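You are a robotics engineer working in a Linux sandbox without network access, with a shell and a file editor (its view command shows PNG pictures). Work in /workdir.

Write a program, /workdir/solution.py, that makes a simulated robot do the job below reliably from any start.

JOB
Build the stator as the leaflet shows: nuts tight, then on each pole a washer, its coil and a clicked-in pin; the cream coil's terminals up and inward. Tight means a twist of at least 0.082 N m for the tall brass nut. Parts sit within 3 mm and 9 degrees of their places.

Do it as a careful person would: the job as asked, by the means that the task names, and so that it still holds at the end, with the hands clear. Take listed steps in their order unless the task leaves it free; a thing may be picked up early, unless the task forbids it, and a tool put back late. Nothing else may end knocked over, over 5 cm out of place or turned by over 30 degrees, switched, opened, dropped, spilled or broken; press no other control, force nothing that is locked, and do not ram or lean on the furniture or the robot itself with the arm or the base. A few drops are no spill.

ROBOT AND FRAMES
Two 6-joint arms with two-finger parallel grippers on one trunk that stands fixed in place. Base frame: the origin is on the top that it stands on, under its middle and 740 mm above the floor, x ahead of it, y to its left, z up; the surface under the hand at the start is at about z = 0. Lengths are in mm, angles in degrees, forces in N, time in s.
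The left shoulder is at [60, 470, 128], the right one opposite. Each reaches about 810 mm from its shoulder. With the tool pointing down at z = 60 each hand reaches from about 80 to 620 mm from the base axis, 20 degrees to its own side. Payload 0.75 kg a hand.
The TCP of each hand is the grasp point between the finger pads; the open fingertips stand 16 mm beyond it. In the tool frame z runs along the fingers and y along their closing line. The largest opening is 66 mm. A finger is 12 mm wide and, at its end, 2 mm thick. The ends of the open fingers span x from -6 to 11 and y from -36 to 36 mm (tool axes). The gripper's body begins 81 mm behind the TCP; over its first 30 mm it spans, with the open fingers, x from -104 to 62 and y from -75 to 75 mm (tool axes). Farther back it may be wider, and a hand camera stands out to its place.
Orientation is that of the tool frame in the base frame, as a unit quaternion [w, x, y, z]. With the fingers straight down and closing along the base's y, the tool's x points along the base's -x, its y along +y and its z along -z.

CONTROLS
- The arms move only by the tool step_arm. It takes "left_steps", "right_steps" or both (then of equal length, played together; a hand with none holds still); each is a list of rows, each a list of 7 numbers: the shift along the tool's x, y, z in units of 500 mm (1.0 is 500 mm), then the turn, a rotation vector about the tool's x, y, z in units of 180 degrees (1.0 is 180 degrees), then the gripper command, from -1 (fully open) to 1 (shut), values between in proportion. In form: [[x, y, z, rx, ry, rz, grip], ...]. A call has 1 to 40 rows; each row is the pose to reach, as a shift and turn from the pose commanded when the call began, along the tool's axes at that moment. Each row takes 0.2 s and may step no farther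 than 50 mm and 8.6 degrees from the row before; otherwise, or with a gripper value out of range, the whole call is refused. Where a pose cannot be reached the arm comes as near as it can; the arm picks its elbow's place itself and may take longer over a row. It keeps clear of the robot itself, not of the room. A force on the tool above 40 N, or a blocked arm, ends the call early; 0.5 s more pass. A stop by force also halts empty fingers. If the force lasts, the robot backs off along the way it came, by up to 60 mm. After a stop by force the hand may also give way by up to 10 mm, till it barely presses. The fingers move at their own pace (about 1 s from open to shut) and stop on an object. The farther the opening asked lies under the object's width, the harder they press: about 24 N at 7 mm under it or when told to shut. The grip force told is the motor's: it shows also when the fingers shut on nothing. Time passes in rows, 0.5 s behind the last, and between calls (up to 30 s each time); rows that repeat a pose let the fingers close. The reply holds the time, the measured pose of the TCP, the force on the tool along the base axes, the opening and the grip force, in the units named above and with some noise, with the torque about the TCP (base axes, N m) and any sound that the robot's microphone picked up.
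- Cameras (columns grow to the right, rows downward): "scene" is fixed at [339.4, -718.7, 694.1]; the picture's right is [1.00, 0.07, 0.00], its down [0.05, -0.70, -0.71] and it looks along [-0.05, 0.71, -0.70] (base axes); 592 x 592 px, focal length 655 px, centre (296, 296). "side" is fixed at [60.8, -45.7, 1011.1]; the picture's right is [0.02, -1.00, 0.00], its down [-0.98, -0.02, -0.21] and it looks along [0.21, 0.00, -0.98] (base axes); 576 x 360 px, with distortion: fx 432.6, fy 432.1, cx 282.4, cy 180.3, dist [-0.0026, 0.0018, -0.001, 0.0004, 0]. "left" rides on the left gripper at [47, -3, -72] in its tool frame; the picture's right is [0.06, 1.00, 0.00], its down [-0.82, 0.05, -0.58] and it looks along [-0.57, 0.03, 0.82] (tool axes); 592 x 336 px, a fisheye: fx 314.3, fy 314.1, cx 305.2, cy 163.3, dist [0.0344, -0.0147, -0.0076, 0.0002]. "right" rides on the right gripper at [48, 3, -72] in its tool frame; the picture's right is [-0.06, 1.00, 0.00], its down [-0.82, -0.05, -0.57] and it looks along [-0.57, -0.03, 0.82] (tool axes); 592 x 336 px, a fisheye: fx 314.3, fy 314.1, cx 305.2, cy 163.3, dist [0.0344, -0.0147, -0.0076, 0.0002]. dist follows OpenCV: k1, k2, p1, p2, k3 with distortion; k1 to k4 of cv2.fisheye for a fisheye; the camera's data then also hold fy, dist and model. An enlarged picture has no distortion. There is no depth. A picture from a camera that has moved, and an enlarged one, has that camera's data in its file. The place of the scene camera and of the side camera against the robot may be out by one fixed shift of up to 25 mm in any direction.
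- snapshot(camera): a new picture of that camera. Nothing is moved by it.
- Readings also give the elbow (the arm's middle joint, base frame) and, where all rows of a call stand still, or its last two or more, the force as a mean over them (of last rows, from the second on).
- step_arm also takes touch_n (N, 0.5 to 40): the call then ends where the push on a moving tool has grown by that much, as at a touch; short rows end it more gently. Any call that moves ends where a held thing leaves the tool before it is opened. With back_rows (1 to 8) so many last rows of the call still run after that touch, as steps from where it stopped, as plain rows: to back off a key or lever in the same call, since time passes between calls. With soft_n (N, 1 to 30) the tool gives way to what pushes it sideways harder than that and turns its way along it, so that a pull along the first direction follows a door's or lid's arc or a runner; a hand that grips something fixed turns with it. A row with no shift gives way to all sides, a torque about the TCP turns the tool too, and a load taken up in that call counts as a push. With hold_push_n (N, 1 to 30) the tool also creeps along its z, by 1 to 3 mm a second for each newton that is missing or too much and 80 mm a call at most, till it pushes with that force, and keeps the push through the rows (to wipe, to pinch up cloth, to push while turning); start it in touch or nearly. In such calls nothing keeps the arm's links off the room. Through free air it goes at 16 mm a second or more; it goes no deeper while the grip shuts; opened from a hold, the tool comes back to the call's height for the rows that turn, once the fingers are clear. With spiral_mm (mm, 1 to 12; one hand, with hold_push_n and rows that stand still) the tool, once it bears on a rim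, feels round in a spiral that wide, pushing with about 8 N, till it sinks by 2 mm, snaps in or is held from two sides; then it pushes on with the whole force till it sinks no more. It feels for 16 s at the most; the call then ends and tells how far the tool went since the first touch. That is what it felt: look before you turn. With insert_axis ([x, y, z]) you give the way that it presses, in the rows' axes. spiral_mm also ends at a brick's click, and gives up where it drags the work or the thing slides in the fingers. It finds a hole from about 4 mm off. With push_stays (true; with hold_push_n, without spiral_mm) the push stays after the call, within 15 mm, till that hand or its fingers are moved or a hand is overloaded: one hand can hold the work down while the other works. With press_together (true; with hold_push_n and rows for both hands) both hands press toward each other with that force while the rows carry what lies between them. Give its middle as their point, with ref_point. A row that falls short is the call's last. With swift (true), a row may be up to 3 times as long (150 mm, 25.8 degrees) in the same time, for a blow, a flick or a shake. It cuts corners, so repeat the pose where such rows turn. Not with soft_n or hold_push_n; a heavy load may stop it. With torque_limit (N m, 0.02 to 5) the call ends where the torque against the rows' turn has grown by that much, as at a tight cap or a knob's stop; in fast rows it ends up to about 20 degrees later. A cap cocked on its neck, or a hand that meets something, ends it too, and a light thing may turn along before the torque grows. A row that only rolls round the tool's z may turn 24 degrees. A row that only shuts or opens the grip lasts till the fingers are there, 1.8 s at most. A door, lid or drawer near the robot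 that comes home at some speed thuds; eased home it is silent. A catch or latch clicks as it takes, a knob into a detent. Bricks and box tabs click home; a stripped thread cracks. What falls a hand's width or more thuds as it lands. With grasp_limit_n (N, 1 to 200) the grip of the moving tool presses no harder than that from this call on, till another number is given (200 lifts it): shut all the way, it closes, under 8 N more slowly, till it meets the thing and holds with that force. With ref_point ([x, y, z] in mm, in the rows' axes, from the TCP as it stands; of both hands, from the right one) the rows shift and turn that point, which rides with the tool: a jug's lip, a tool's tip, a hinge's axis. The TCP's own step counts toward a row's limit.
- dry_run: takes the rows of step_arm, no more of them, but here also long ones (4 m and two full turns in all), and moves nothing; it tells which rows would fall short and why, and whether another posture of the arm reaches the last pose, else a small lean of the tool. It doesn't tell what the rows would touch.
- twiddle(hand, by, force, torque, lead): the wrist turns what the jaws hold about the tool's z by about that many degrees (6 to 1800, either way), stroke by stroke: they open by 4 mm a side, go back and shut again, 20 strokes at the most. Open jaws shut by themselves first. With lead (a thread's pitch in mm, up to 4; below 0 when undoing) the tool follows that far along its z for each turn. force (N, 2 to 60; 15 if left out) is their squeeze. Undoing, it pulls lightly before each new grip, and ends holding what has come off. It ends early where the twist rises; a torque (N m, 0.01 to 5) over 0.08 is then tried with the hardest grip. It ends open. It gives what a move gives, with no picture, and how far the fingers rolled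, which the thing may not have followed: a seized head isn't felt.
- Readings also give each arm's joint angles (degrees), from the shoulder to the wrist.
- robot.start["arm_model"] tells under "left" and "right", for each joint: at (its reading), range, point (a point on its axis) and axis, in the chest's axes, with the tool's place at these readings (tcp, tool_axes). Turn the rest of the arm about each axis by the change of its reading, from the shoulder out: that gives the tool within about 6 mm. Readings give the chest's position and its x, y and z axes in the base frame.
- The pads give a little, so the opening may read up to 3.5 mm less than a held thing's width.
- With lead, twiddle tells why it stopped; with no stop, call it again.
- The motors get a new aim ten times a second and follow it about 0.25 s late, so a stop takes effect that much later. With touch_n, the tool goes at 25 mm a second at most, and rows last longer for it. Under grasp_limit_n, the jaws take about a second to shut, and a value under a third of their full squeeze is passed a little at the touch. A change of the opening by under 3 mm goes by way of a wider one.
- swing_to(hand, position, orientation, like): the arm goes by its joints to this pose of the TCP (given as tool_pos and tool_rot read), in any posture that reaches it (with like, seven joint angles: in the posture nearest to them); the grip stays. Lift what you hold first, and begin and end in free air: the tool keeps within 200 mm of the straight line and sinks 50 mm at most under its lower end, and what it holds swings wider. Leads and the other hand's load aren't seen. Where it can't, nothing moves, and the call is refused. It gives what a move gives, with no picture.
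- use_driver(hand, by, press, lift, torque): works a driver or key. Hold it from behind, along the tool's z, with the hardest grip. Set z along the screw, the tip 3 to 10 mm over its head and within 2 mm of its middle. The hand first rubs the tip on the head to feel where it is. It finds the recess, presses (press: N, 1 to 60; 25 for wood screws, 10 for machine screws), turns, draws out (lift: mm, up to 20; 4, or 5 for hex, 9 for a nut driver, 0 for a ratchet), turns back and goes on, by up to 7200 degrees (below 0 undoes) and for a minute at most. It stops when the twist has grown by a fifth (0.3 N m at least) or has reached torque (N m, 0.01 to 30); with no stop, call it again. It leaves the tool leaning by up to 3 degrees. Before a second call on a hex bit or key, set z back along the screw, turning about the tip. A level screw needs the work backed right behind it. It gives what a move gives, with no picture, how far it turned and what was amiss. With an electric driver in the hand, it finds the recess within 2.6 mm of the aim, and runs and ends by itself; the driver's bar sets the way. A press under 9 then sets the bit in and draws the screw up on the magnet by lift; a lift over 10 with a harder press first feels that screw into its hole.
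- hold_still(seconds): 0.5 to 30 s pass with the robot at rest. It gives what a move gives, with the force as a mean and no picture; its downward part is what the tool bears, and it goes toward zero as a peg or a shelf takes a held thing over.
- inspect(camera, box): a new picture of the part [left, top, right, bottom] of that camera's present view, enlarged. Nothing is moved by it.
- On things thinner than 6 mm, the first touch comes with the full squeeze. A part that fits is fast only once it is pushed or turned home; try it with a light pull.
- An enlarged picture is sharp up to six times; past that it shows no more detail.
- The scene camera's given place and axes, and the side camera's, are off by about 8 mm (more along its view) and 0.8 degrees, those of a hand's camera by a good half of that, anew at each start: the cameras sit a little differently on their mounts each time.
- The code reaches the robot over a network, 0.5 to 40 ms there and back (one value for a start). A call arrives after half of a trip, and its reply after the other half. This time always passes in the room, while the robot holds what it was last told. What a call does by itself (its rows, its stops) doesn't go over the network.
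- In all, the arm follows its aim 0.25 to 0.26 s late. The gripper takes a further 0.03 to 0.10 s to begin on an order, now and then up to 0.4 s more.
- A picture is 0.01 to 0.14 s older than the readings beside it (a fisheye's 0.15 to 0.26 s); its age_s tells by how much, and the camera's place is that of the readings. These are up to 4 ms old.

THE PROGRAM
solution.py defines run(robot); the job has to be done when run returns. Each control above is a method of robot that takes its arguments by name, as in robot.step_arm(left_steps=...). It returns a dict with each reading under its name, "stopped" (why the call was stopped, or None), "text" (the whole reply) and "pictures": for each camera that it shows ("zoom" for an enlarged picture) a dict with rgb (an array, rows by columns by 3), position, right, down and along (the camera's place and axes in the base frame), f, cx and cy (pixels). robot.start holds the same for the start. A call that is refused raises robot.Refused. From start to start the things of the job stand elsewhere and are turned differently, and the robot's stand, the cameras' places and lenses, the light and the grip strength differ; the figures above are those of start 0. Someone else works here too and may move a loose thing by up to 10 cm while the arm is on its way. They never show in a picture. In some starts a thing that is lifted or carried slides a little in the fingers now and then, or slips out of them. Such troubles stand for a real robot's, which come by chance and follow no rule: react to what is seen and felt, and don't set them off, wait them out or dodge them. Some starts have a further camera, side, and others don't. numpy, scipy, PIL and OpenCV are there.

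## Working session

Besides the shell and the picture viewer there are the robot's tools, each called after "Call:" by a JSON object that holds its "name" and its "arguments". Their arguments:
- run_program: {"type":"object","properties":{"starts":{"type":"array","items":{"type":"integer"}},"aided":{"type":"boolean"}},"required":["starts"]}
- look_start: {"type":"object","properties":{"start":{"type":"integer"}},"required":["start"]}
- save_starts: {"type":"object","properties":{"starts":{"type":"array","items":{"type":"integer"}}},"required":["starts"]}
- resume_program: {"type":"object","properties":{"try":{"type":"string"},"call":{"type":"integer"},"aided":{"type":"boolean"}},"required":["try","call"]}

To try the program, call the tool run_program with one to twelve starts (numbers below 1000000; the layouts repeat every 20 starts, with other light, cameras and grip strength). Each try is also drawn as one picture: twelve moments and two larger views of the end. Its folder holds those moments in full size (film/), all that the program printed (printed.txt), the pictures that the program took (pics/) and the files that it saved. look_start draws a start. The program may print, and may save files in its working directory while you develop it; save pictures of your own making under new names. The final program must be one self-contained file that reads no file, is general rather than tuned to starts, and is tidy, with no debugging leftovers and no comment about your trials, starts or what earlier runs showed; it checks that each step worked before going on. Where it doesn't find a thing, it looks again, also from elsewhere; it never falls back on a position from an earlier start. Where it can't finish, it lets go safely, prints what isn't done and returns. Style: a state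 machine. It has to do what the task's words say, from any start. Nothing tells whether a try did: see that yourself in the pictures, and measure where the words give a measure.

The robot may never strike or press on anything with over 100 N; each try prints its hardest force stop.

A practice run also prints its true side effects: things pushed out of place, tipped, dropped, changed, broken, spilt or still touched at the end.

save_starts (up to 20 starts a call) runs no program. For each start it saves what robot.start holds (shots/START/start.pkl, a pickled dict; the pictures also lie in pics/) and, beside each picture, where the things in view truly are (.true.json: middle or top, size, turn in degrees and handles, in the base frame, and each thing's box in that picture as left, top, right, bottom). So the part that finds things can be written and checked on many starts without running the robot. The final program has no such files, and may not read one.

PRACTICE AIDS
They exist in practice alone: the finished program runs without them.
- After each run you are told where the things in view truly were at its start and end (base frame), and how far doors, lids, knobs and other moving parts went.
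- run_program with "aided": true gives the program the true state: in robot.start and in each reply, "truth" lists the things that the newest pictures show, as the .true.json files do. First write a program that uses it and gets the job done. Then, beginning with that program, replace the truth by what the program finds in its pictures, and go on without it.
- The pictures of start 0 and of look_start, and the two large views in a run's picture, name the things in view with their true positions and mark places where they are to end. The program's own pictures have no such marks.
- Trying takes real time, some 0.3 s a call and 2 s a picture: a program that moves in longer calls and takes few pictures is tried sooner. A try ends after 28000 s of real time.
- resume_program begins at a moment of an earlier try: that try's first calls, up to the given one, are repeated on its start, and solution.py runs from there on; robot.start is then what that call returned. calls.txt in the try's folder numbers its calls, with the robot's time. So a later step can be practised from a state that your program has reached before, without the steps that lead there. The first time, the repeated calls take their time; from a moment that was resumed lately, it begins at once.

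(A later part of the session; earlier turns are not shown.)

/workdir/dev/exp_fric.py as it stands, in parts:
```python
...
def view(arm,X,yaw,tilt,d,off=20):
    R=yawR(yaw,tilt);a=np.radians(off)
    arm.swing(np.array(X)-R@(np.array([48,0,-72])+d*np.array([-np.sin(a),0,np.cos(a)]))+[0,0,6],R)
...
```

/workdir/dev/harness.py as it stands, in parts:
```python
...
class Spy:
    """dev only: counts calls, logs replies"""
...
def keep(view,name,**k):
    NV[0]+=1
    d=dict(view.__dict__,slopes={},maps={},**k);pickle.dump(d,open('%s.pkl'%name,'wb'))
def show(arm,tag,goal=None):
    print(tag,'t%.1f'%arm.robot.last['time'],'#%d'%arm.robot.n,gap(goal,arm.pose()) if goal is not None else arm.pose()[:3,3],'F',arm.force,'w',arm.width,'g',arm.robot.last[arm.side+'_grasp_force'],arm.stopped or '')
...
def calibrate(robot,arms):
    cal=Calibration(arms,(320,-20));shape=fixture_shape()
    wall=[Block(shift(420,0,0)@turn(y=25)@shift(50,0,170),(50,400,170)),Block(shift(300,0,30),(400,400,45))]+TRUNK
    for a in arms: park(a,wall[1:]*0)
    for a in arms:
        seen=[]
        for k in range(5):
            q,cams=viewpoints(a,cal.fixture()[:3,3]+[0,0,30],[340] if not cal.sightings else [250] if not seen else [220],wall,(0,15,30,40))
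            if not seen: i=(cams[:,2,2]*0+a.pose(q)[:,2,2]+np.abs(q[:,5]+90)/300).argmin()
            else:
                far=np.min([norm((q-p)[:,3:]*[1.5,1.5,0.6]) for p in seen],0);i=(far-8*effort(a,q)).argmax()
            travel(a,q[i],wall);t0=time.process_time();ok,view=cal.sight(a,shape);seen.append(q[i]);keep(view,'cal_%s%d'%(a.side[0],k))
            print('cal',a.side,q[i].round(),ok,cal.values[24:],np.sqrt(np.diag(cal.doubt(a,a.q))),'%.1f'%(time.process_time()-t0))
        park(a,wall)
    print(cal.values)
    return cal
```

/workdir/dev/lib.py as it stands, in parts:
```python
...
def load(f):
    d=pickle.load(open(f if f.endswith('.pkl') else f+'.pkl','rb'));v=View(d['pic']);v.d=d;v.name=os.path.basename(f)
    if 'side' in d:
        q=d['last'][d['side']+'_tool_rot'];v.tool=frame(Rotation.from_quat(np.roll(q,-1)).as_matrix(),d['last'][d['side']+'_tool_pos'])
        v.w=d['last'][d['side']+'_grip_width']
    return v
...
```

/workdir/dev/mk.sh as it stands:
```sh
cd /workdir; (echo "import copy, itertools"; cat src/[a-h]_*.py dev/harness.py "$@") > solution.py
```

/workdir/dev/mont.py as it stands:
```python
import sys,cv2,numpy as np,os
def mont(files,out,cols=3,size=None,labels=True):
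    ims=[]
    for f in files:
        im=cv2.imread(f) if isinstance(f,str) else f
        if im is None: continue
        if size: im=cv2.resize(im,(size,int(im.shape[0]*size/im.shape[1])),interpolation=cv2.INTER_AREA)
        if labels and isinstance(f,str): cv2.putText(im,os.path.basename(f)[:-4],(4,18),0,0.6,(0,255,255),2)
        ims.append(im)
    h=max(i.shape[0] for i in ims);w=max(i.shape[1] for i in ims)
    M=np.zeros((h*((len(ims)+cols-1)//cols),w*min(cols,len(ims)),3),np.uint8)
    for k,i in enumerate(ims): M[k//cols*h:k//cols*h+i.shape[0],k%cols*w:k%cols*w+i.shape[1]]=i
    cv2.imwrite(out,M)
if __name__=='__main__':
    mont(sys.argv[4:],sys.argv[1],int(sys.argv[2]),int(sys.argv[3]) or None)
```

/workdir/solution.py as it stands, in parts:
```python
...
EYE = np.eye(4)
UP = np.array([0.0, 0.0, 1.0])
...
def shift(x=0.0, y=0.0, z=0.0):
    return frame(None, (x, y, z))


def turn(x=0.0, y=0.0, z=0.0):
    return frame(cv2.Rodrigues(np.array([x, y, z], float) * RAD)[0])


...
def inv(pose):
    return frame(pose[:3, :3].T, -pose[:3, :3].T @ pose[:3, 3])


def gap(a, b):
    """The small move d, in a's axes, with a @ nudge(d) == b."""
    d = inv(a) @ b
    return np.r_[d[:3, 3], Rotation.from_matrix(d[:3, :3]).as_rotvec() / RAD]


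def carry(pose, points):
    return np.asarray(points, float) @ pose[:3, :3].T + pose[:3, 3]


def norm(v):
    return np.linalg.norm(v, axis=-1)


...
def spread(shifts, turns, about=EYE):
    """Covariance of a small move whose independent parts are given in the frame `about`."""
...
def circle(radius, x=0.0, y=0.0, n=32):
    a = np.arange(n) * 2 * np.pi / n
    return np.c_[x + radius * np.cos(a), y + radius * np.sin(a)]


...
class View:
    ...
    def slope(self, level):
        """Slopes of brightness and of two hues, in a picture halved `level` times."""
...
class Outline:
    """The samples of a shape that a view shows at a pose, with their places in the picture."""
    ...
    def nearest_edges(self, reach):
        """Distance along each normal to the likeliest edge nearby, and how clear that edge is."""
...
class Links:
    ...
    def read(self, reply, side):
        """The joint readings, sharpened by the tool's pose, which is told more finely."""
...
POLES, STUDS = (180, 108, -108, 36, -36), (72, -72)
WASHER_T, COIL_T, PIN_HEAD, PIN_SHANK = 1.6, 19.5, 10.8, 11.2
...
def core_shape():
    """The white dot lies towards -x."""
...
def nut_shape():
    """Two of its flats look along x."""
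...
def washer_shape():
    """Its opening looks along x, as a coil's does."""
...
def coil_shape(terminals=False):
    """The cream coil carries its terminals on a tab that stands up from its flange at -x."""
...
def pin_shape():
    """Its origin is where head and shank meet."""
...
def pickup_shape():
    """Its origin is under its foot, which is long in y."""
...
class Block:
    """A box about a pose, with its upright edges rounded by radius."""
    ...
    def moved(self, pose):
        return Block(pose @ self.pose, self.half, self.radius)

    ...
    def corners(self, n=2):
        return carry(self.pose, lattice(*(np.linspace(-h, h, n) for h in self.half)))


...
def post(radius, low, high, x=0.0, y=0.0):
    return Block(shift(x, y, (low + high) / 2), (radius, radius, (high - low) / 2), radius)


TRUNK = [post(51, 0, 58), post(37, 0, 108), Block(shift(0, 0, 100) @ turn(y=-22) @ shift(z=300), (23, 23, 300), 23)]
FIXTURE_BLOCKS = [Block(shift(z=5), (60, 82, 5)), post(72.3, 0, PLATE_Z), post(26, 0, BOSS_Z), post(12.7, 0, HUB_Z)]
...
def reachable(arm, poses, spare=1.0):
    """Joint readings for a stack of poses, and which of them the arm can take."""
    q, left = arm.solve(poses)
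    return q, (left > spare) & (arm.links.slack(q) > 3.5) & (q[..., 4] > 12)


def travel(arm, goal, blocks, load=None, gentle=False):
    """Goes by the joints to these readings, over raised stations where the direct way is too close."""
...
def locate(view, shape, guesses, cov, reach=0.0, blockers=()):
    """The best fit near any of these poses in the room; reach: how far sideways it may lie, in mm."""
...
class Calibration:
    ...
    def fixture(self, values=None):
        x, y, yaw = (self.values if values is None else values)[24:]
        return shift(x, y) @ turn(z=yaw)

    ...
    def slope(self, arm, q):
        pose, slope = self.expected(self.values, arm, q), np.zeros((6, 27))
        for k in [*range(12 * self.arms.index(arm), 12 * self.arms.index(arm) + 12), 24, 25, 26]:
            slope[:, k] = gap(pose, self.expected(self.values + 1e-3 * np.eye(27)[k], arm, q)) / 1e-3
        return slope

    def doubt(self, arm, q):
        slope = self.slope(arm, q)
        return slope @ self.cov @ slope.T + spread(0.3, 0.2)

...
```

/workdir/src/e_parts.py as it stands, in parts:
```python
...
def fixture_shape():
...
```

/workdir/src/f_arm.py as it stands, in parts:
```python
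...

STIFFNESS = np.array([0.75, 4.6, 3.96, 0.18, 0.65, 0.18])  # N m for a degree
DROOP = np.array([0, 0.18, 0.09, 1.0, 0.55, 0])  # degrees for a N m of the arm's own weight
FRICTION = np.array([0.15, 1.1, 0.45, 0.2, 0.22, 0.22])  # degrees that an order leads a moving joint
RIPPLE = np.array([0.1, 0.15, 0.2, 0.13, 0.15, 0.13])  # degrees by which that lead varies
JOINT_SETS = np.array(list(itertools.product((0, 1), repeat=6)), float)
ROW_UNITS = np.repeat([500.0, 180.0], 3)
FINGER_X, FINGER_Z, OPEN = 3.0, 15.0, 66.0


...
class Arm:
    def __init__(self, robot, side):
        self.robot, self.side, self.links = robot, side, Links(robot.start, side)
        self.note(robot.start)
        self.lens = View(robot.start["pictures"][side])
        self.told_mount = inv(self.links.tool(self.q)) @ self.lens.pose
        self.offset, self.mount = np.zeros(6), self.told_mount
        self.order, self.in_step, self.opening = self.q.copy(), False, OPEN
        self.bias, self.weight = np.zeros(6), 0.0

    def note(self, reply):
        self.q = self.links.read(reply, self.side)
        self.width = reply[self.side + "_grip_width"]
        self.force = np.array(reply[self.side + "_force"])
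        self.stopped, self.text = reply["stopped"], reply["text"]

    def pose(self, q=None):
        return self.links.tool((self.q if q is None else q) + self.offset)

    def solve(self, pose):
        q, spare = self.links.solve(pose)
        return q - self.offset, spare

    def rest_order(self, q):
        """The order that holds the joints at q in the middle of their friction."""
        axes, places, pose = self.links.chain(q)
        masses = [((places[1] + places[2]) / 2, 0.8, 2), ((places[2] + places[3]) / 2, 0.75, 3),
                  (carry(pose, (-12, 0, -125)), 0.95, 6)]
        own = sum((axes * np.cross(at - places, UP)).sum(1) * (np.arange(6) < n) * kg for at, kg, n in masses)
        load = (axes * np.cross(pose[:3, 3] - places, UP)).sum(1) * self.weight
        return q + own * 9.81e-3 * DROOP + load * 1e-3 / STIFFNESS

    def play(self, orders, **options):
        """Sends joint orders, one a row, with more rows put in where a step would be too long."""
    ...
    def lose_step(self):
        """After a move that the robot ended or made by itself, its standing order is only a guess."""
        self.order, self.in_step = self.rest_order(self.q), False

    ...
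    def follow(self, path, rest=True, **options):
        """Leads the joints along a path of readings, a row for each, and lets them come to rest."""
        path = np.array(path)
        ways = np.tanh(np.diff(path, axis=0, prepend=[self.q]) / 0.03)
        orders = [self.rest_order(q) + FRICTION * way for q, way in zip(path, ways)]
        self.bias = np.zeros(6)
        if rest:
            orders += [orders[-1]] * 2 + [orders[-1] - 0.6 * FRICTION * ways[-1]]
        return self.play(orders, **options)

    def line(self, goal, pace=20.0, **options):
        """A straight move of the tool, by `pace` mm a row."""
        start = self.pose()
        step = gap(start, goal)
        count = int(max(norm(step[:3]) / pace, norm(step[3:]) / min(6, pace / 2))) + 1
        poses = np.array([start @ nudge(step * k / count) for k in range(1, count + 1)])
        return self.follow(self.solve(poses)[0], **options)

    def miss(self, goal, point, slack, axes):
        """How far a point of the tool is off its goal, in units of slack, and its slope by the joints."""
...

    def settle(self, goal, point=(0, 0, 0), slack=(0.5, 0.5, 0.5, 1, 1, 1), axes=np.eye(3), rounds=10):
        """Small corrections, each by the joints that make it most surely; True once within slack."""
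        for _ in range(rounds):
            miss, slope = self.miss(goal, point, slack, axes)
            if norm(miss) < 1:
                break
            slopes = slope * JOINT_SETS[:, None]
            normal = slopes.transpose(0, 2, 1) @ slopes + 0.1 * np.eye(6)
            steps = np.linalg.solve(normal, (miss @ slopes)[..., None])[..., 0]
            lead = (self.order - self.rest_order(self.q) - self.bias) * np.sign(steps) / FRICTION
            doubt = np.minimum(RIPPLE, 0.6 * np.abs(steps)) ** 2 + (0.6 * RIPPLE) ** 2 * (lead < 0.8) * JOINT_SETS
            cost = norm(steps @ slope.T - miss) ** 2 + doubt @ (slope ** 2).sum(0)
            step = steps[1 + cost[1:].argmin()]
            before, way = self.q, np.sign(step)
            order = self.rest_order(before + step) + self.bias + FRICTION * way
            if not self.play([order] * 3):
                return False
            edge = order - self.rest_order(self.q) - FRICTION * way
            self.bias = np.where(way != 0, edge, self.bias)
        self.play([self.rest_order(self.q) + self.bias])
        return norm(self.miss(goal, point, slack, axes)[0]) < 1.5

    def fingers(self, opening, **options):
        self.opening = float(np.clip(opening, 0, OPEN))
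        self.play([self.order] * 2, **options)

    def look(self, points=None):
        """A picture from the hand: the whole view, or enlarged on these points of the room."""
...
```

View /workdir/pics/a.png

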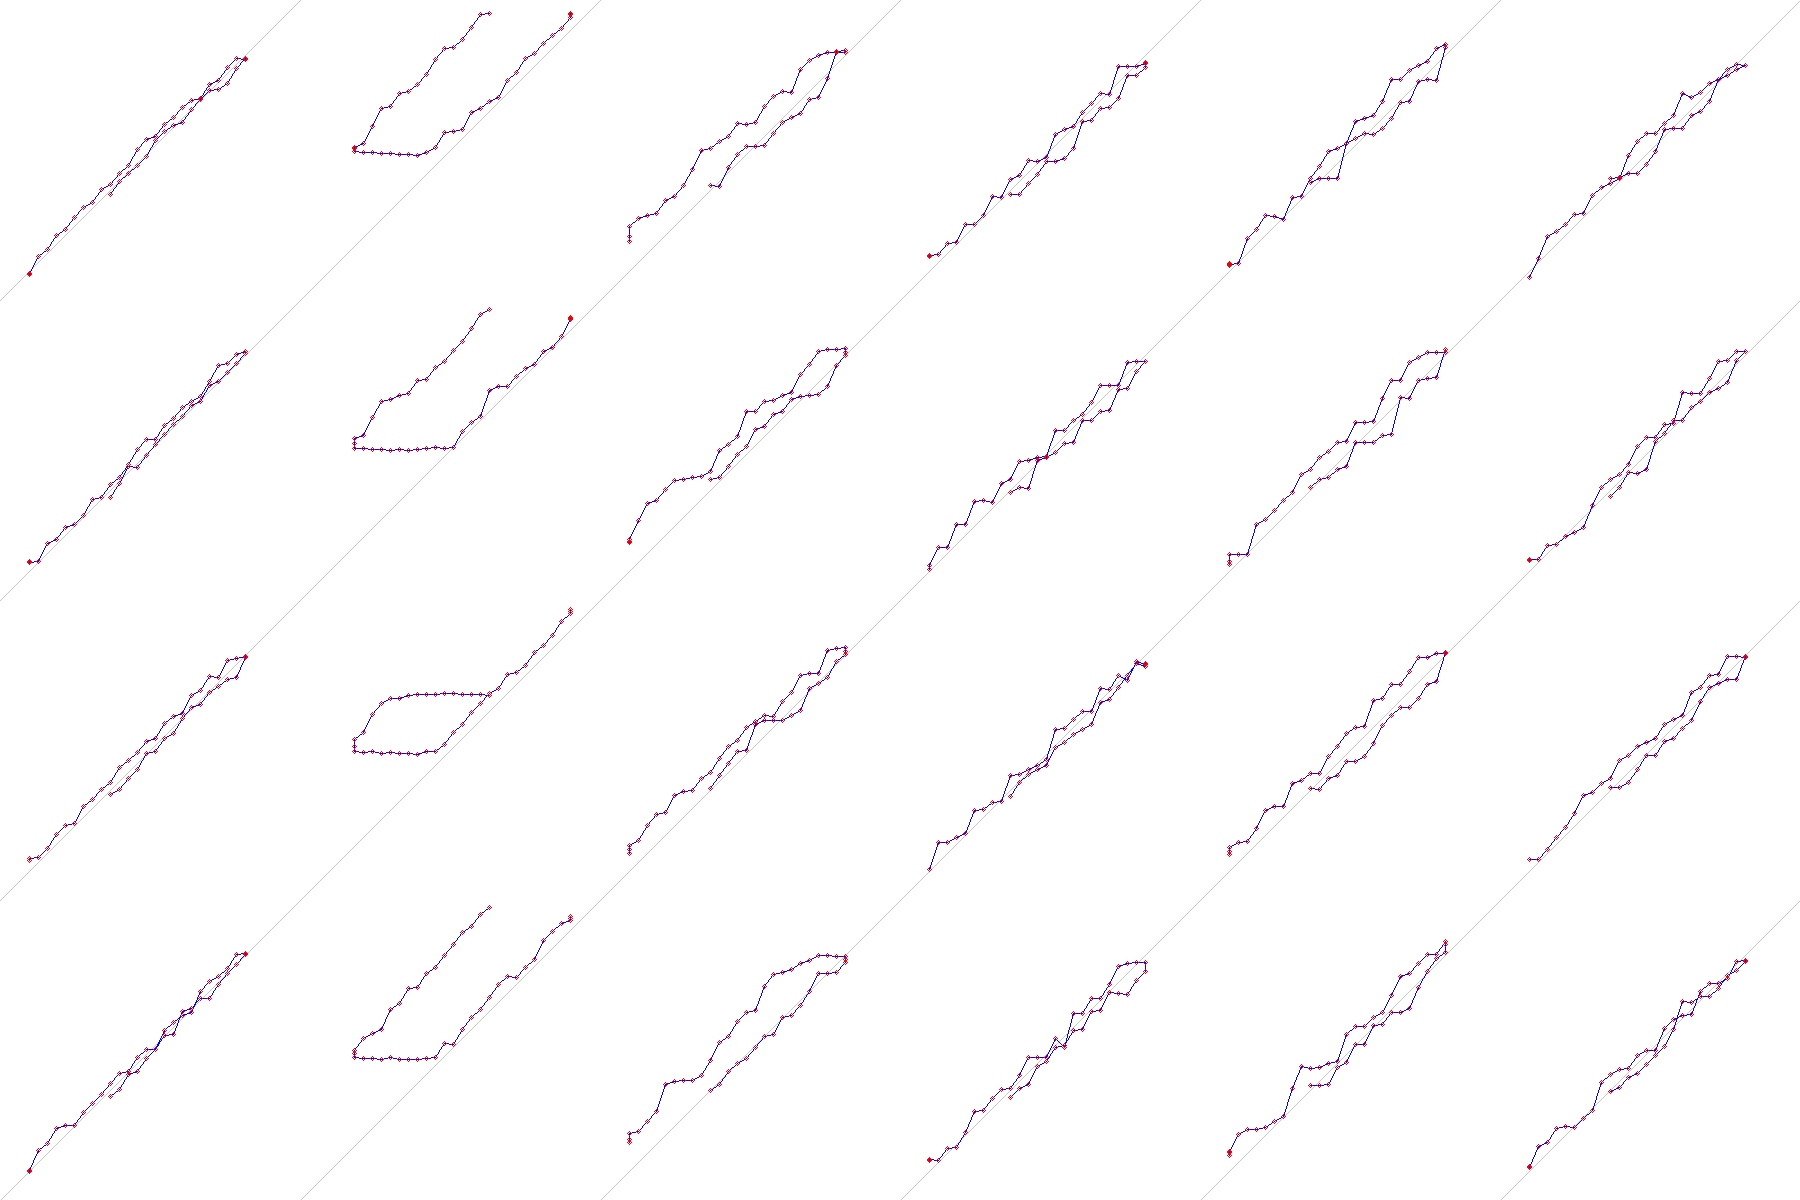

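```bash
cd /workdir; python3 - <<'E'
import re
s=open('src/f_arm.py').read()
s=s.replace("STIFFNESS = np.array([0.75, 4.6, 3.96, 0.18, 0.65, 0.18])","STIFFNESS = np.array([2.6, 4.6, 4.2, 1.55, 2.2, 0.15])")
s=s.replace("DROOP = np.array([0, 0.18, 0.09, 1.0, 0.55, 0])","DROOP = np.array([0, 0.18, 0.09, 0.5, 0.55, 0])")
s=s.replace("RIPPLE = np.array([0.1, 0.15, 0.2, 0.13, 0.15, 0.13])","RIPPLE = np.array([0.09, 0.15, 0.25, 0.17, 0.2, 0.17])")
s=s.replace("        self.bias, self.weight = np.zeros(6), 0.0\n","        self.weight = 0.0\n")
s=s.replace("        self.bias = np.zeros(6)\n","")
s=s.replace('''        self.order, self.in_step = self.rest_order(self.q), False''','''        self.order, self.in_step = self.q.copy(), False''')
s=s.replace('''    def rest_order(self, q):
        """The order that holds the joints at q in the middle of their friction."""''','''    def rest_order(self, q, force=(0, 0, 0)):
        """The order that holds the joints at q in the middle of their friction, pushing with a force."""''')
s=s.replace('''        load = (axes * np.cross(pose[:3, 3] - places, UP)).sum(1) * self.weight
''','''        load = (axes * np.cross(carry(pose, PAD) - places, force + UP * self.weight)).sum(1)
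''')
s=s.replace("FINGER_X, FINGER_Z, OPEN = 3.0, 15.0, 66.0","FINGER_X, FINGER_Z, OPEN = 3.0, 15.0, 66.0\nPAD = np.array([2.5, 0.0, 10.0])")
a=s.index("    def settle(");b=s.index("    def fingers(")
s=s[:a]+'''    def surest_step(self, miss, slope, caution=1.0):
        """The joint step that closes a miss with as little as may be of the joints' stick and slip."""
        slopes = slope * JOINT_SETS[1:, None]
        normal = slopes.transpose(0, 2, 1) @ slopes + 0.02 * np.eye(6)
        steps = np.linalg.solve(normal, (miss @ slopes)[..., None])[..., 0]
        cost = norm(steps @ slope.T - miss) ** 2 + caution * JOINT_SETS[1:] @ (RIPPLE ** 2 * (slope ** 2).sum(0) + 0.05)
        return steps[cost.argmin()]

    def inch(self, goal, point, slack, axes=np.eye(3), force=(0, 0, 0), caution=1.0, rows=2):
        """One small move towards a goal, by few joints, while pushing with a force."""
        step = self.surest_step(*self.miss(goal, point, slack, axes), caution)
        order = self.rest_order(self.q + step, force) + FRICTION * np.sign(step)
        return self.play(list(np.linspace(self.order, order, rows)[1:]) + [order] * 2)

    def relax(self):
        """Takes the strain off the joints, so that they stay where they are."""
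        return self.play([self.rest_order(self.q)])

    def settle(self, goal, point=PAD, slack=(0.5, 0.5, 0.5, 1, 1, 1), axes=np.eye(3), rounds=10):
        """Inches on until the point lies within slack of its goal; tells the worst share of slack left."""
        for _ in range(rounds):
            if np.abs(self.miss(goal, point, slack, axes)[0]).max() < 1:
                break
            if not self.inch(goal, point, slack, axes, caution=0.15):
                break
        self.relax()
        return np.abs(self.miss(goal, point, slack, axes)[0]).max()

'''+s[b:]
open('src/f_arm.py','w').write(s)
E
cat > src/i_kit.py <<'E'
# ---------------------------------------------------------------------------------------------
# The kinds of part, how each can be held, and the steps of the leaflet.
# ---------------------------------------------------------------------------------------------

class Kind:
    """grips: rows of the point between the pads (x, y, z), the closing line's turn from y, and the width."""

    def __init__(self, name, shape, blocks, height, grips, turns=1, flips=False, weight=0.0, pad=PAD):
        self.name, self.shape, self.blocks, self.height, self.weight = name, shape, blocks, height, weight
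        self.twins = np.array([turn(z=360 * k / turns) @ turn(x=180 * flip)
                               for flip in range(1 + flips) for k in range(turns)])
        self.corners = np.vstack([block.corners() for block in blocks])
        rows = [(grip, side, tilt) for grip in grips for side in (0, 180) for tilt in TILTS]
        self.grips = np.array([shift(*grip[:3]) @ turn(z=grip[3] + side) @ turn(y=180 + tilt) @ shift(*-np.array(pad))
                               for grip, side, tilt in rows])
        self.widths = np.array([grip[4] for grip, _, _ in rows])
        self.tilts = np.array([tilt for _, _, tilt in rows])


class Part:
    def __init__(self, kind, pose):
        self.kind, self.pose, self.fitted = kind, pose, False

    def blocks(self):
        return [block.moved(self.pose) for block in self.kind.blocks]


def coil_kind(name, terminals=False):
    blocks = [Block(EYE, (COIL_T / 2, 19, 14.9))] + [Block(shift(-10, 0, 17), (2, 10, 4.5))] * terminals
    return Kind(name, coil_shape(terminals), blocks, 14.5 if terminals else 14.9, [(0, 0, 2, 0, 37.5)],
                turns=2 - terminals, flips=not terminals)


TILTS = np.arange(-60, 61, 7.5)
CORE = Kind("core", core_shape(),
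            [post(31, -6, 6)] + [Block(turn(z=a) @ shift(45), (17, 9.55, 6)) for a in POLES], 6.0,
            [(*carry(turn(z=a), (37, 0, 0.7)), a, 19.1) for a in POLES], weight=2.0)
NUT = Kind("nut", nut_shape(), [post(6.9, -6, 6)], 6.0, [(0, 0, 2, 90, 12.0)], turns=6, flips=True, pad=(0, 0, 10))
WASHER = Kind("washer", washer_shape(), [Block(EYE, (WASHER_T / 2, 17.5, 13.3))], 18.5, [(0, 0, 3, 0, 35.0)],
              turns=2, flips=True)
CREAM, COPPER, GREEN = coil_kind("cream coil", True), coil_kind("copper coil"), coil_kind("green coil")
PIN = Kind("pin", pin_shape(), [post(6, 0, PIN_HEAD), post(2, -PIN_SHANK, 0)], PIN_SHANK, [(0, 0, 7, 0, 12.0)], turns=24)
PICKUP = Kind("pickup", pickup_shape(), [Block(shift(z=1.25), (6.5, 19, 1.25)), Block(shift(z=13.5), (6.2, 8.8, 13.5))],
              0.0, [(0, 0, 21, 0, 17.6), (0, 0, 21, 90, 12.4)], turns=2)
E
sed -i 's/\[a-h\]_/[a-z]_/' dev/mk.sh
cat >> dev/harness.py <<'E'
import json
TK={'five-pole core':(CORE,90,0),'red pole washer':(WASHER,0,0),'cream source coil':(CREAM,0,0),'copper lighting coil':(COPPER,0,0),'green charging coil':(GREEN,0,0),'black pickup':(PICKUP,-90,0),'tall brass nut':(NUT,0,0),'yellow locking pin':(PIN,0,0)}
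def start_no(): return int(os.getcwd().split('start')[-1].split('_')[0])
def truth_parts(robot):
    T=[t for c in robot.calls for t in c[3].get('truth') or []]+list(robot.start.get('truth') or [])
    for f in glob.glob('/workdir/shots/%d/pics/*.true.json'%(start_no()%20)): T+=json.load(open(f))['things']
    P=[]
    for t in T:
        if t['name'] in TK:
            k,dy,_=TK[t['name']]
            if not any(p.kind is k and norm(p.pose[:2,3]-t['centre'][:2])<9 for p in P): P.append(Part(k,shift(*t['centre'][:2],k.height)@turn(z=t['yaw']+dy)))
    return P
def told(robot,name,near=None):
    T=[t for t in robot.truth or [] if name in t['name']]
    if near is not None and T: T=[min(T,key=lambda t:norm(np.array(t['centre'])-near))]
    return [(t['centre'],t['yaw'],t['tilt'],t['foot_top_z']) for t in T]
def overlay(view,name,items,txt=''):
    im=view.rgb[:,:,::-1].copy();back=inv(view.pose)
    for sh,T,*bl in items:
        o=Outline(view,sh,back@T,[(a,back@b) for a,b in (bl[0] if bl else ())],most=500)
        if len(o.rows)<1: continue
        m,c=o.nearest_edges(2)
        for p,ok in zip(o.pixels,(np.abs(m)<1.2)&(c>0.2)): cv2.circle(im,tuple((p*8).astype(int)),7,(0,255,0) if ok else (0,0,255),-1,cv2.LINE_AA,3)
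    cv2.putText(im,txt,(4,40),0,0.7,(0,255,255),2);cv2.imwrite(name+'.png',im);keep(view,name)
class Pick(pickle.Pickler):
    def persistent_id(s,o):
        if isinstance(o,Spy): return 'robot'
        if isinstance(o,Kind): return o.name
def checkpoint(robot,name,state):
    def strip(o): return o
    with open(name+'.ck','wb') as f: Pick(f).dump((robot.n,state))
    print('CHECKPOINT',name,'call',robot.n)
def restore(robot,path):
    class U(pickle.Unpickler):
        def persistent_load(s,k): return robot if k=='robot' else [x for x,_,_ in TK.values() if x.name==k][0]
        def find_class(s,m,n): return globals()[n] if n in globals() and isinstance(globals()[n],type) and not m.startswith(('numpy','scipy')) else super().find_class(m,n)
    robot.n,state=U(open(path,'rb')).load();return state
E
cat > dev/exp_core.py <<'E'
def run(robot):
    robot=Spy(robot)
    arms=[Arm(robot,'right'),Arm(robot,'left')]
    cal=calibrate(robot,arms);F=cal.fixture();A=arms[1]
    parts=truth_parts(robot);print([(p.kind.name,p.pose[:2,3].tolist()) for p in parts])
    checkpoint(robot,'cal',(arms,cal,parts))
    core=[p for p in parts if p.kind is CORE][0]
    blocks=TRUNK+[b.moved(F) for b in FIXTURE_BLOCKS]+[b for p in parts if p is not core for b in p.blocks()]+[Block(shift(F[0,3]+140,0,0)@turn(y=25)@shift(50,0,170),(50,200,170))]
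    G=[g for g,t in zip(CORE.grips,CORE.tilts) if t==0]
    G=[g for g in G if reachable(A,np.array([core.pose@g,shift(z=45)@core.pose@g,F@shift(z=90)@g]),5)[1].all()]
    G=min(G,key=lambda g:np.abs(A.solve(np.array([core.pose@g,F@shift(z=90)@g]))[0][:,5]).max()+1000*((inv(g)[0,3])<0))
    A.opening=34
    travel(A,A.solve(shift(z=45)@core.pose@G)[0],blocks)
    v=A.look(carry(core.pose,CORE.corners));fit=locate(v,CORE.shape,[core.pose],spread((2,2,0.4),(0.3,0.3,2)))
    overlay(v,'a0',[(CORE.shape,fit.pose)]);print('core',fit.quality,gap(core.pose,fit.pose));core.pose=fit.pose
    T=core.pose@G;A.line(T,8);show(A,'down',T);n=robot.n;print(A.settle(T,slack=(.6,.6,.6,1,1,1)),robot.n-n);show(A,'settled',T)
    A.fingers(0);show(A,'shut',T);held=inv(A.pose())@core.pose
    A.weight=2;A.line(shift(z=30)@T,4);show(A,'up',shift(z=30)@T)
    for k in range(2):
        v=A.look(carry(A.pose()@held,CORE.corners));fit=locate(v,CORE.shape,[A.pose()@held],spread(1.5,(1,5,1.5),inv(held)@shift(*PAD)))
        overlay(v,'a%d'%(k+1),[(CORE.shape,fit.pose)]);print('held',fit.quality,gap(A.pose()@held,fit.pose),told(robot,'core'));held=inv(A.pose())@fit.pose
        A.note(robot.hold_still(seconds=4));show(A,'hold');print(robot.last['left_moment'])
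    cv2.imwrite('a3.png',robot.snapshot(camera='scene')['pictures']['scene']['rgb'][:,:,::-1])
    checkpoint(robot,'held',(arms,cal,parts,held,blocks))
E
sh dev/mk.sh dev/exp_core.py; python3 -c "
exec(open('solution.py').read())"
```

```text
(no output)
```

Call:
{"name": "run_program", "arguments": {"starts": [0], "aided": true}}

```text
start 0: the program crashed; ended at 82 s after 30 calls; force stops 0; side effects: none; picture: runs/009_start0/film.png
truly, at the start (base frame, mm): five-pole core middle [424.0, 154.0, 6.0], turned -114.0 degrees; red pole washer middle [288.0, -194.0, 19.0], turned -86.0 degrees; cream source coil middle [180.0, -41.0, 18.0], turned -53.0 degrees; red pole washer middle [290.0, -226.0, 19.0], turned -86.0 degrees; copper lighting coil middle [218.0, 130.0, 15.0], turned 35.0 degrees; red pole washer middle [292.0, -258.0, 19.0], turned -86.0 degrees; green charging coil middle [245.0, 286.0, 15.0], turned 74.0 degrees; red pole washer middle [295.0, -290.0, 19.0], turned -86.0 degrees; green charging coil middle [463.0, 28.0, 15.0], turned 13.0 degrees; red pole washer middle [297.0, -322.0, 19.0], turned -86.0 degrees; copper lighting coil middle [211.0, 29.0, 15.0], turned -79.0 degrees; black pickup middle [78.0, -301.0, 14.0], turned 126.0 degrees; tall brass nut middle [462.0, -31.0, 6.0], turned 74.0 degrees; tall brass nut middle [395.0, -393.0, 6.0], turned 136.0 degrees; yellow locking pin middle [259.0, -71.0, 11.0], turned -61.0 degrees; yellow locking pin middle [272.0, 55.0, 11.0], turned 102.0 degrees
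truly, at the end (base frame, mm): five-pole core middle [424.0, 154.0, 6.0], turned -114.0 degrees; red pole washer middle [288.0, -194.0, 19.0], turned -86.0 degrees; cream source coil middle [180.0, -41.0, 18.0], turned -53.0 degrees; red pole washer middle [290.0, -226.0, 19.0], turned -86.0 degrees; copper lighting coil middle [218.0, 130.0, 15.0], turned 35.0 degrees; red pole washer middle [292.0, -258.0, 19.0], turned -86.0 degrees; green charging coil middle [245.0, 286.0, 15.0], turned 74.0 degrees; red pole washer middle [295.0, -290.0, 19.0], turned -86.0 degrees; green charging coil middle [463.0, 28.0, 15.0], turned 13.0 degrees; red pole washer middle [297.0, -322.0, 19.0], turned -86.0 degrees; copper lighting coil middle [211.0, 29.0, 15.0], turned -79.0 degrees; black pickup middle [78.0, -301.0, 14.0], turned 126.0 degrees; tall brass nut middle [462.0, -31.0, 6.0], turned 74.0 degrees; tall brass nut middle [395.0, -393.0, 6.0], turned 136.0 degrees; yellow locking pin middle [259.0, -71.0, 11.0], turned -61.0 degrees; yellow locking pin middle [272.0, 55.0, 11.0], turned 102.0 degrees
cal right [ 65.  26.  43. -14. 104. -89.] True [346.46 -34.67   3.73] [0.41 0.4  0.5  0.31 0.33 0.3 ] 0.5
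cal right [ 37.   9. 104.  40.  50. 161.] True [342.33 -41.56   1.08] [0.4  0.41 0.42 0.28 0.29 0.29] 0.5
cal right [ 84.  18.  96. -46.  68.  97.] True [338.23 -42.87   1.11] [0.42 0.39 0.38 0.27 0.26 0.26] 0.4
cal right [ 52.  47.  28.  10. 113.  82.] True [338.16 -43.36   1.18] [0.38 0.38 0.37 0.24 0.24 0.23] 0.3
cal right [ 33.   5. 116.  45.  46. -92.] True [338.05 -43.44   1.03] [0.37 0.36 0.36 0.22 0.24 0.24] 0.3
cal left [ 61.  29.  57.  -4.  80. -89.] True [346.03 -48.75  -0.05] [0.4  0.4  0.43 0.3  0.3  0.29] 0.5
cal left [ 73.  13. 100. -32.  34. 153.] True [347.12 -49.56  -0.16] [0.41 0.4  0.41 0.28 0.28 0.27] 0.4
cal left [49. 15. 98. 39. 42. 55.] True [346.64 -49.33  -0.01] [0.39 0.37 0.38 0.25 0.26 0.25] 0.4
cal left [ 71.  48.  30. -14.  97.  97.] True [347.87 -50.23  -0.14] [0.38 0.39 0.37 0.24 0.24 0.23] 0.4
cal left [ 67.  15.  94. -15.  44.  14.] True [347.83 -50.19  -0.14] [0.36 0.36 0.34 0.24 0.23 0.23] 0.4
[ -1.32  -0.21   0.37   2.64   0.49   4.34   6.14   3.16   4.55   0.05  -0.2   -0.1    0.02   0.19  -0.16  -0.1    0.     1.37   0.07   0.82  -4.32   0.62   0.18   0.09 347.83 -50.19  -0.14]
[('core', [424.0, 154.0]), ('washer', [288.0, -194.0]), ('cream coil', [180.0, -41.0]), ('washer', [290.0, -226.0]), ('copper coil', [218.0, 130.0]), ('washer', [292.0, -258.0]), ('green coil', [245.0, 286.0]), ('washer', [295.0, -290.0]), ('green coil', [463.0, 28.0]), ('washer', [297.0, -322.0]), ('copper coil', [211.0, 29.0]), ('pickup', [78.0, -301.0]), ('nut', [462.0, -31.0]), ('nut', [395.0, -393.0]), ('pin', [259.0, -71.0]), ('pin', [272.0, 55.0])]
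Traceback (most recent call last):
  File "solution.py", line 1166, in run
    checkpoint(robot,'cal',(arms,cal,parts))
    ~~~~~~~~~~^^^^^^^^^^^^^^^^^^^^^^^^^^^^^^
  File "solution.py", line 1154, in checkpoint
    with open(name+'.ck','wb') as f: Pick(f).dump((robot.n,state))
                                     ~~~~~~~~~~~~^^^^^^^^^^^^^^^^^
_pickle.PicklingError: Can't pickle <class '<run_path>.Arm'>: import of module '<run_path>' failed
```

```bash
cd /workdir; python3 - <<'E'
s=open('dev/harness.py').read()
s=s.replace("""        if isinstance(o,Kind): return o.name
""","""        if isinstance(o,Kind): return o.name
        if isinstance(o,type) and globals().get(o.__name__) is o and o.__module__==Spy.__module__: return 'class '+o.__name__
""")
s=s.replace("return robot if k=='robot' else [x","return robot if k=='robot' else globals()[k[6:]] if k.startswith('class ') else [x")
import re
s=re.sub(r"        def find_class.*\n","",s)
s=s.replace("print('cal',a.side,q[i].round(),ok,cal.values[24:],np.sqrt(np.diag(cal.doubt(a,a.q))),'%.1f'%(time.process_time()-t0))","ok or print('cal failed',a.side,k)").replace("    print(cal.values)\n","    print(cal.values[24:])\n")
open('dev/harness.py','w').write(s)
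s=open('dev/exp_core.py').read()
s=s.replace(";print([(p.kind.name,p.pose[:2,3].tolist()) for p in parts])","")
open('dev/exp_core.py','w').write(s)
E
sh dev/mk.sh dev/exp_core.py; cd /tmp; python3 -c "
import runpy,pickle
g=runpy.run_path('/workdir/solution.py')['run'].__globals__
class R: start=pickle.load(open('/workdir/shots/0/start.pkl','rb'));Refused=0
r=g['Spy'](R);a=g['Arm'](r,'left');g['checkpoint'](r,'x',(a,g['Part'](g['CORE'],1)));print(g['restore'](r,'x.ck'))"
```

```text
CHECKPOINT x call 0
(<<run_path>.Arm object at 0x7f2d3884de50>, <<run_path>.Part object at 0x7f2d1f93a5d0>)
```

Call:
{"name": "run_program", "arguments": {"starts": [0], "aided": true}}

```text
start 0: the program ran to its end; ended at 104 s after 42 calls; force stops 0; side effects: mg core is still touched; picture: runs/010_start0/film.png
truly, at the start (base frame, mm): five-pole core middle [424.0, 154.0, 6.0], turned -114.0 degrees; red pole washer middle [288.0, -194.0, 19.0], turned -86.0 degrees; cream source coil middle [180.0, -41.0, 18.0], turned -53.0 degrees; red pole washer middle [290.0, -226.0, 19.0], turned -86.0 degrees; copper lighting coil middle [218.0, 130.0, 15.0], turned 35.0 degrees; red pole washer middle [292.0, -258.0, 19.0], turned -86.0 degrees; green charging coil middle [245.0, 286.0, 15.0], turned 74.0 degrees; red pole washer middle [295.0, -290.0, 19.0], turned -86.0 degrees; green charging coil middle [463.0, 28.0, 15.0], turned 13.0 degrees; red pole washer middle [297.0, -322.0, 19.0], turned -86.0 degrees; copper lighting coil middle [211.0, 29.0, 15.0], turned -79.0 degrees; black pickup middle [78.0, -301.0, 14.0], turned 126.0 degrees; tall brass nut middle [462.0, -31.0, 6.0], turned 74.0 degrees; tall brass nut middle [395.0, -393.0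, 6.0], turned 136.0 degrees; yellow locking pin middle [259.0, -71.0, 11.0], turned -61.0 degrees; yellow locking pin middle [272.0, 55.0, 11.0], turned 102.0 degrees
truly, at the end (base frame, mm): five-pole core middle [424.0, 155.0, 32.0], turned -114.0 degrees; red pole washer middle [288.0, -194.0, 19.0], turned -86.0 degrees; cream source coil middle [180.0, -41.0, 18.0], turned -53.0 degrees; red pole washer middle [290.0, -226.0, 19.0], turned -86.0 degrees; copper lighting coil middle [218.0, 130.0, 15.0], turned 35.0 degrees; red pole washer middle [292.0, -258.0, 19.0], turned -86.0 degrees; green charging coil middle [245.0, 286.0, 15.0], turned 74.0 degrees; red pole washer middle [295.0, -290.0, 19.0], turned -86.0 degrees; green charging coil middle [463.0, 28.0, 15.0], turned 13.0 degrees; red pole washer middle [297.0, -322.0, 19.0], turned -86.0 degrees; copper lighting coil middle [211.0, 29.0, 15.0], turned -79.0 degrees; black pickup middle [78.0, -301.0, 14.0], turned 126.0 degrees; tall brass nut middle [462.0, -31.0, 6.0], turned 74.0 degrees; tall brass nut middle [395.0, -393.0, 6.0], turned 136.0 degrees; yellow locking pin middle [259.0, -71.0, 11.0], turned -61.0 degrees; yellow locking pin middle [272.0, 55.0, 11.0], turned 102.0 degrees
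[347.59 -50.49  -0.22]
CHECKPOINT cal call 30
core 0.9824042582942349 [ 3.5  -0.06  0.59  0.15  0.12 -0.53]
down t88.5 #33 [-0.29  1.   -0.28 -0.22 -0.16  0.1 ] F [-0.6  0.7  1. ] w 33.8 g 0.1 
0.8022615900966528 2
settled t90.3 #35 [-0.24  0.26 -0.49 -0.04 -0.15  0.13] F [ 0.5 -0.1 -1.2] w 33.8 g 0.0 
shut t91.7 #36 [-0.4   0.56 -0.65 -0.11 -0.2   0.14] F [-1.8 -0.2 -0.4] w 18.7 g 24.3 
up t94.4 #37 [-0.94  0.73  5.23 -0.62 -0.49  0.23] F [ 1.8 -0.9 -5.6] w 18.7 g 24.0 
held 0.9477752005499479 [-0.24  0.03  0.28 -0.45 -0.26  0.1 ] [([423.0, 155.0, 30.0], -114.0, 1, [23.0, 37.0])]
hold t99.3 #39 [431.65 192.42  43.51] F [ 1.9 -1.8 -5.3] w 18.7 g 23.8 
[0.25, 0.0, 0.01]
held 0.9557373385506653 [-0.02 -0.01 -0.02  0.05  0.04 -0.03] [([424.0, 155.0, 31.0], -114.0, 1, [24.0, 38.0])]
hold t104.2 #41 [431.7 192.4  43.9] F [ 1.7 -2.1 -4.9] w 18.7 g 23.9 
[0.23, 0.06, 0.01]
CHECKPOINT held call 42
```

```bash
cd /workdir; python3 dev/mont.py pics/a.png 3 500 runs/010_start0/a{0,1,3}.png
```

```text
(no output)
```

View /workdir/pics/a.png

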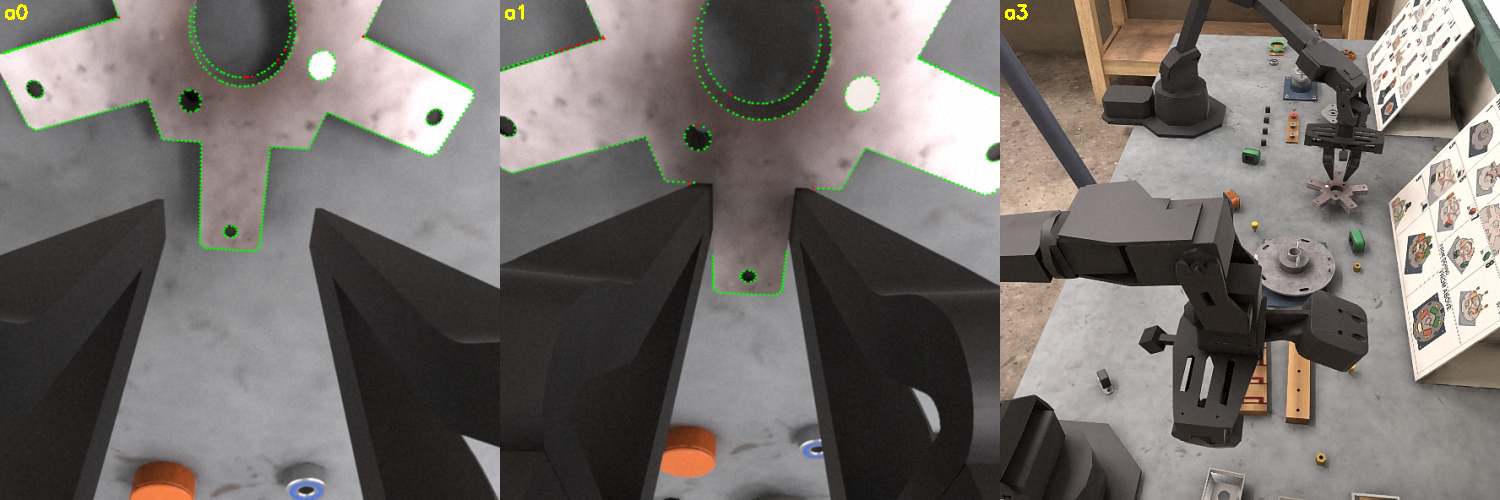

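```bash
cd /workdir; python3 - <<'E'
s=open('src/f_arm.py').read()
s=s.replace("        self.weight = 0.0\n","        self.weight, self.balance = 0.0, PAD\n")
s=s.replace('''        load = (axes * np.cross(carry(pose, PAD) - places, force + UP * self.weight)).sum(1)
''','''        load = np.cross(carry(pose, PAD) - places, force) + np.cross(carry(pose, self.balance) - places, UP * self.weight)
        load = (axes * load).sum(1)
''')
open('src/f_arm.py','w').write(s)
s=open('src/i_kit.py').read()
s=s.replace("weight=2.0","weight=5.2")
open('src/i_kit.py','w').write(s)
E
cat > dev/exp_core2.py <<'E'
def run(robot):
    robot=Spy(robot)
    arms,cal,parts,held,blocks=restore(robot,'/workdir/runs/010_start0/held.ck');F=cal.fixture();A=arms[1];arms[0].balance=PAD
    core=[p for p in parts if p.kind is CORE][0];fx=fixture_shape()
    A.weight,A.balance=5.2,held[:3,3]
    seat=F@shift(z=48)
    load=carry(held,CORE.corners)
    travel(A,A.solve(shift(z=50)@seat@inv(held))[0],blocks,load,True)
    T=shift(z=27)@seat@inv(held);A.line(T,5);show(A,'above',T)
    v=A.look(carry(A.pose()@held,CORE.corners));fit=locate(v,CORE.shape,[A.pose()@held],spread(1.5,(1,5,1.5),inv(held)@shift(*PAD)))
    f2=locate(v,fx,[F],spread(0.5,0.3),blockers=[(CORE.shape,fit.pose)])
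    overlay(v,'a1',[(CORE.shape,fit.pose),(fx,f2.pose,[(CORE.shape,fit.pose)])]);print('held',fit.quality,gap(A.pose()@held,fit.pose),f2.quality,f2.count,gap(F,f2.pose));held=inv(A.pose())@fit.pose
    if f2.quality>.6: F=f2.pose
    seat=F@shift(z=48);P=held[:3,3]
    def st(tag): print(tag,'#%d'%robot.n,gap(seat,A.pose()@held),A.force,A.width)
    n=robot.n;print(A.settle(shift(z=24)@seat@inv(held),P,(.4,.4,1.5,.7,.7,.8)),robot.n-n);st('settled')
    for k in range(12):
        d=gap(seat,A.pose()@held)[2]
        A.inch(shift(z=d-3)@seat@inv(held),P,(.4,.4,1,.7,.7,.8));st('inch')
    print(told(robot,'core'))
    A.weight=0;A.relax();A.fingers(30);st('open');A.line(shift(z=45)@A.pose(),8)
    v=A.look(carry(seat,CORE.corners));fit=locate(v,CORE.shape,[seat],spread((1,1,3),1));f2=locate(v,fx,[F],spread(0.5,0.3),blockers=[(CORE.shape,fit.pose)])
    overlay(v,'a2',[(CORE.shape,fit.pose),(fx,f2.pose,[(CORE.shape,fit.pose)])]);print(fit.quality,f2.quality,gap(f2.pose,fit.pose),gap(F,f2.pose),told(robot,'core'))
    core.pose=fit.pose
    checkpoint(robot,'core',(arms,cal,parts,blocks))
E
sh dev/mk.sh dev/exp_core2.py
```

```text
(no output)
```

Call:
{"name": "resume_program", "arguments": {"try": "010_start0", "call": 42, "aided": true}}

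```text
start 0: the program ran to its end; ended at 137 s after 26 calls; force stops 0; side effects: none; picture: runs/011_start0/film.png
truly, at the start (base frame, mm): five-pole core middle [424.0, 154.0, 6.0], turned -114.0 degrees; red pole washer middle [288.0, -194.0, 19.0], turned -86.0 degrees; cream source coil middle [180.0, -41.0, 18.0], turned -53.0 degrees; red pole washer middle [290.0, -226.0, 19.0], turned -86.0 degrees; copper lighting coil middle [218.0, 130.0, 15.0], turned 35.0 degrees; red pole washer middle [292.0, -258.0, 19.0], turned -86.0 degrees; green charging coil middle [245.0, 286.0, 15.0], turned 74.0 degrees; red pole washer middle [295.0, -290.0, 19.0], turned -86.0 degrees; green charging coil middle [463.0, 28.0, 15.0], turned 13.0 degrees; red pole washer middle [297.0, -322.0, 19.0], turned -86.0 degrees; copper lighting coil middle [211.0, 29.0, 15.0], turned -79.0 degrees; black pickup middle [78.0, -301.0, 14.0], turned 126.0 degrees; tall brass nut middle [462.0, -31.0, 6.0], turned 74.0 degrees; tall brass nut middle [395.0, -393.0, 6.0], turned 136.0 degrees; yellow locking pin middle [259.0, -71.0, 11.0], turned -61.0 degrees; yellow locking pin middle [272.0, 55.0, 11.0], turned 102.0 degrees
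truly, at the end (base frame, mm): five-pole core middle [344.0, -50.0, 48.0], turned -91.0 degrees; red pole washer middle [288.0, -194.0, 19.0], turned -86.0 degrees; cream source coil middle [180.0, -41.0, 18.0], turned -53.0 degrees; red pole washer middle [290.0, -226.0, 19.0], turned -86.0 degrees; copper lighting coil middle [218.0, 130.0, 15.0], turned 35.0 degrees; red pole washer middle [292.0, -258.0, 19.0], turned -86.0 degrees; green charging coil middle [245.0, 286.0, 15.0], turned 74.0 degrees; red pole washer middle [295.0, -290.0, 19.0], turned -86.0 degrees; green charging coil middle [463.0, 28.0, 15.0], turned 13.0 degrees; red pole washer middle [297.0, -322.0, 19.0], turned -86.0 degrees; copper lighting coil middle [211.0, 29.0, 15.0], turned -79.0 degrees; black pickup middle [78.0, -301.0, 14.0], turned 126.0 degrees; tall brass nut middle [462.0, -31.0, 6.0], turned 74.0 degrees; tall brass nut middle [395.0, -393.0, 6.0], turned 136.0 degrees; yellow locking pin middle [259.0, -71.0, 11.0], turned -61.0 degrees; yellow locking pin middle [272.0, 55.0, 11.0], turned 102.0 degrees
above t110.7 #44 [ 0.97  0.22 -1.77  0.04  0.27 -0.09] F [ 2.7 -4.1 -3.4] w 18.7 g 24.7 
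held 0.9263915187264398 [-0.11  0.04 -0.2   0.2   0.12 -0.1 ] 0.8967933292830318 235 [-0.33  0.29 -1.42 -0.3   0.12 -0.03]
2.2272333757444684 7
settled #52 [ 0.47 -1.02 24.26  0.29 -0.48  0.2 ] [ 2.6 -4.3 -3.4] 18.7
inch #53 [ 0.44 -0.31 21.71  0.44 -0.52 -0.06] [ 1.5 -2.7 -3.3] 18.7
inch #54 [-0.04 -0.44 21.51  0.46 -0.5  -0.5 ] [-3.3  5.2 -4.2] 18.7
inch #55 [ 0.74 -0.14 21.35  0.52 -0.61 -0.1 ] [ 1.4 -1.3 -3. ] 18.7
inch #56 [ 0.47  0.07 20.73  0.63 -0.64 -0.88] [-0.2  1.3 -3.5] 18.7
inch #57 [ 0.46  0.06 18.51  0.66 -0.38  0.2 ] [-3.9  6.1 -6.4] 18.7
inch #58 [-0.04  0.03 18.03  0.71 -0.24 -0.26] [-1.8  2.9 -4.7] 18.7
inch #59 [-0.21  0.02 17.26  0.79 -0.23 -0.27] [-4.5  6.8 -5. ] 18.7
inch #60 [-0.3   0.26 15.24  1.06 -0.06  0.01] [-5.4  8.4 -6. ] 18.7
inch #61 [ 0.5  -0.78 15.33  0.76 -0.22  0.02] [-0.6  2.8 -3.4] 18.7
inch #62 [ 0.23 -0.66 13.    0.95  0.   -0.31] [-3.4  7.2 -5.8] 18.7
inch #63 [ 0.38 -0.75 12.75  0.97  0.01 -0.3 ] [-1.8  3.1 -4.2] 18.7
inch #64 [ 0.51 -0.82 12.56  0.94 -0.01 -0.3 ] [-1.3  2.6 -3.9] 18.7
[([344.0, -51.0, 58.0], -90.0, 1, [51.0, 66.0])]
open #66 [-0.13 -0.15 11.78  1.08  0.19 -0.28] [-2.   3.3 -0.3] 29.9
0.9013844483888603 0.915554494932627 [ 0.07 -0.07 49.15  0.35  0.22 -0.5 ] [ 0.2  -0.57  1.31  0.09 -0.01 -0.05] [([344.0, -50.0, 48.0], -91.0, 0, [42.0, 54.0])]
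CHECKPOINT core call 68
```

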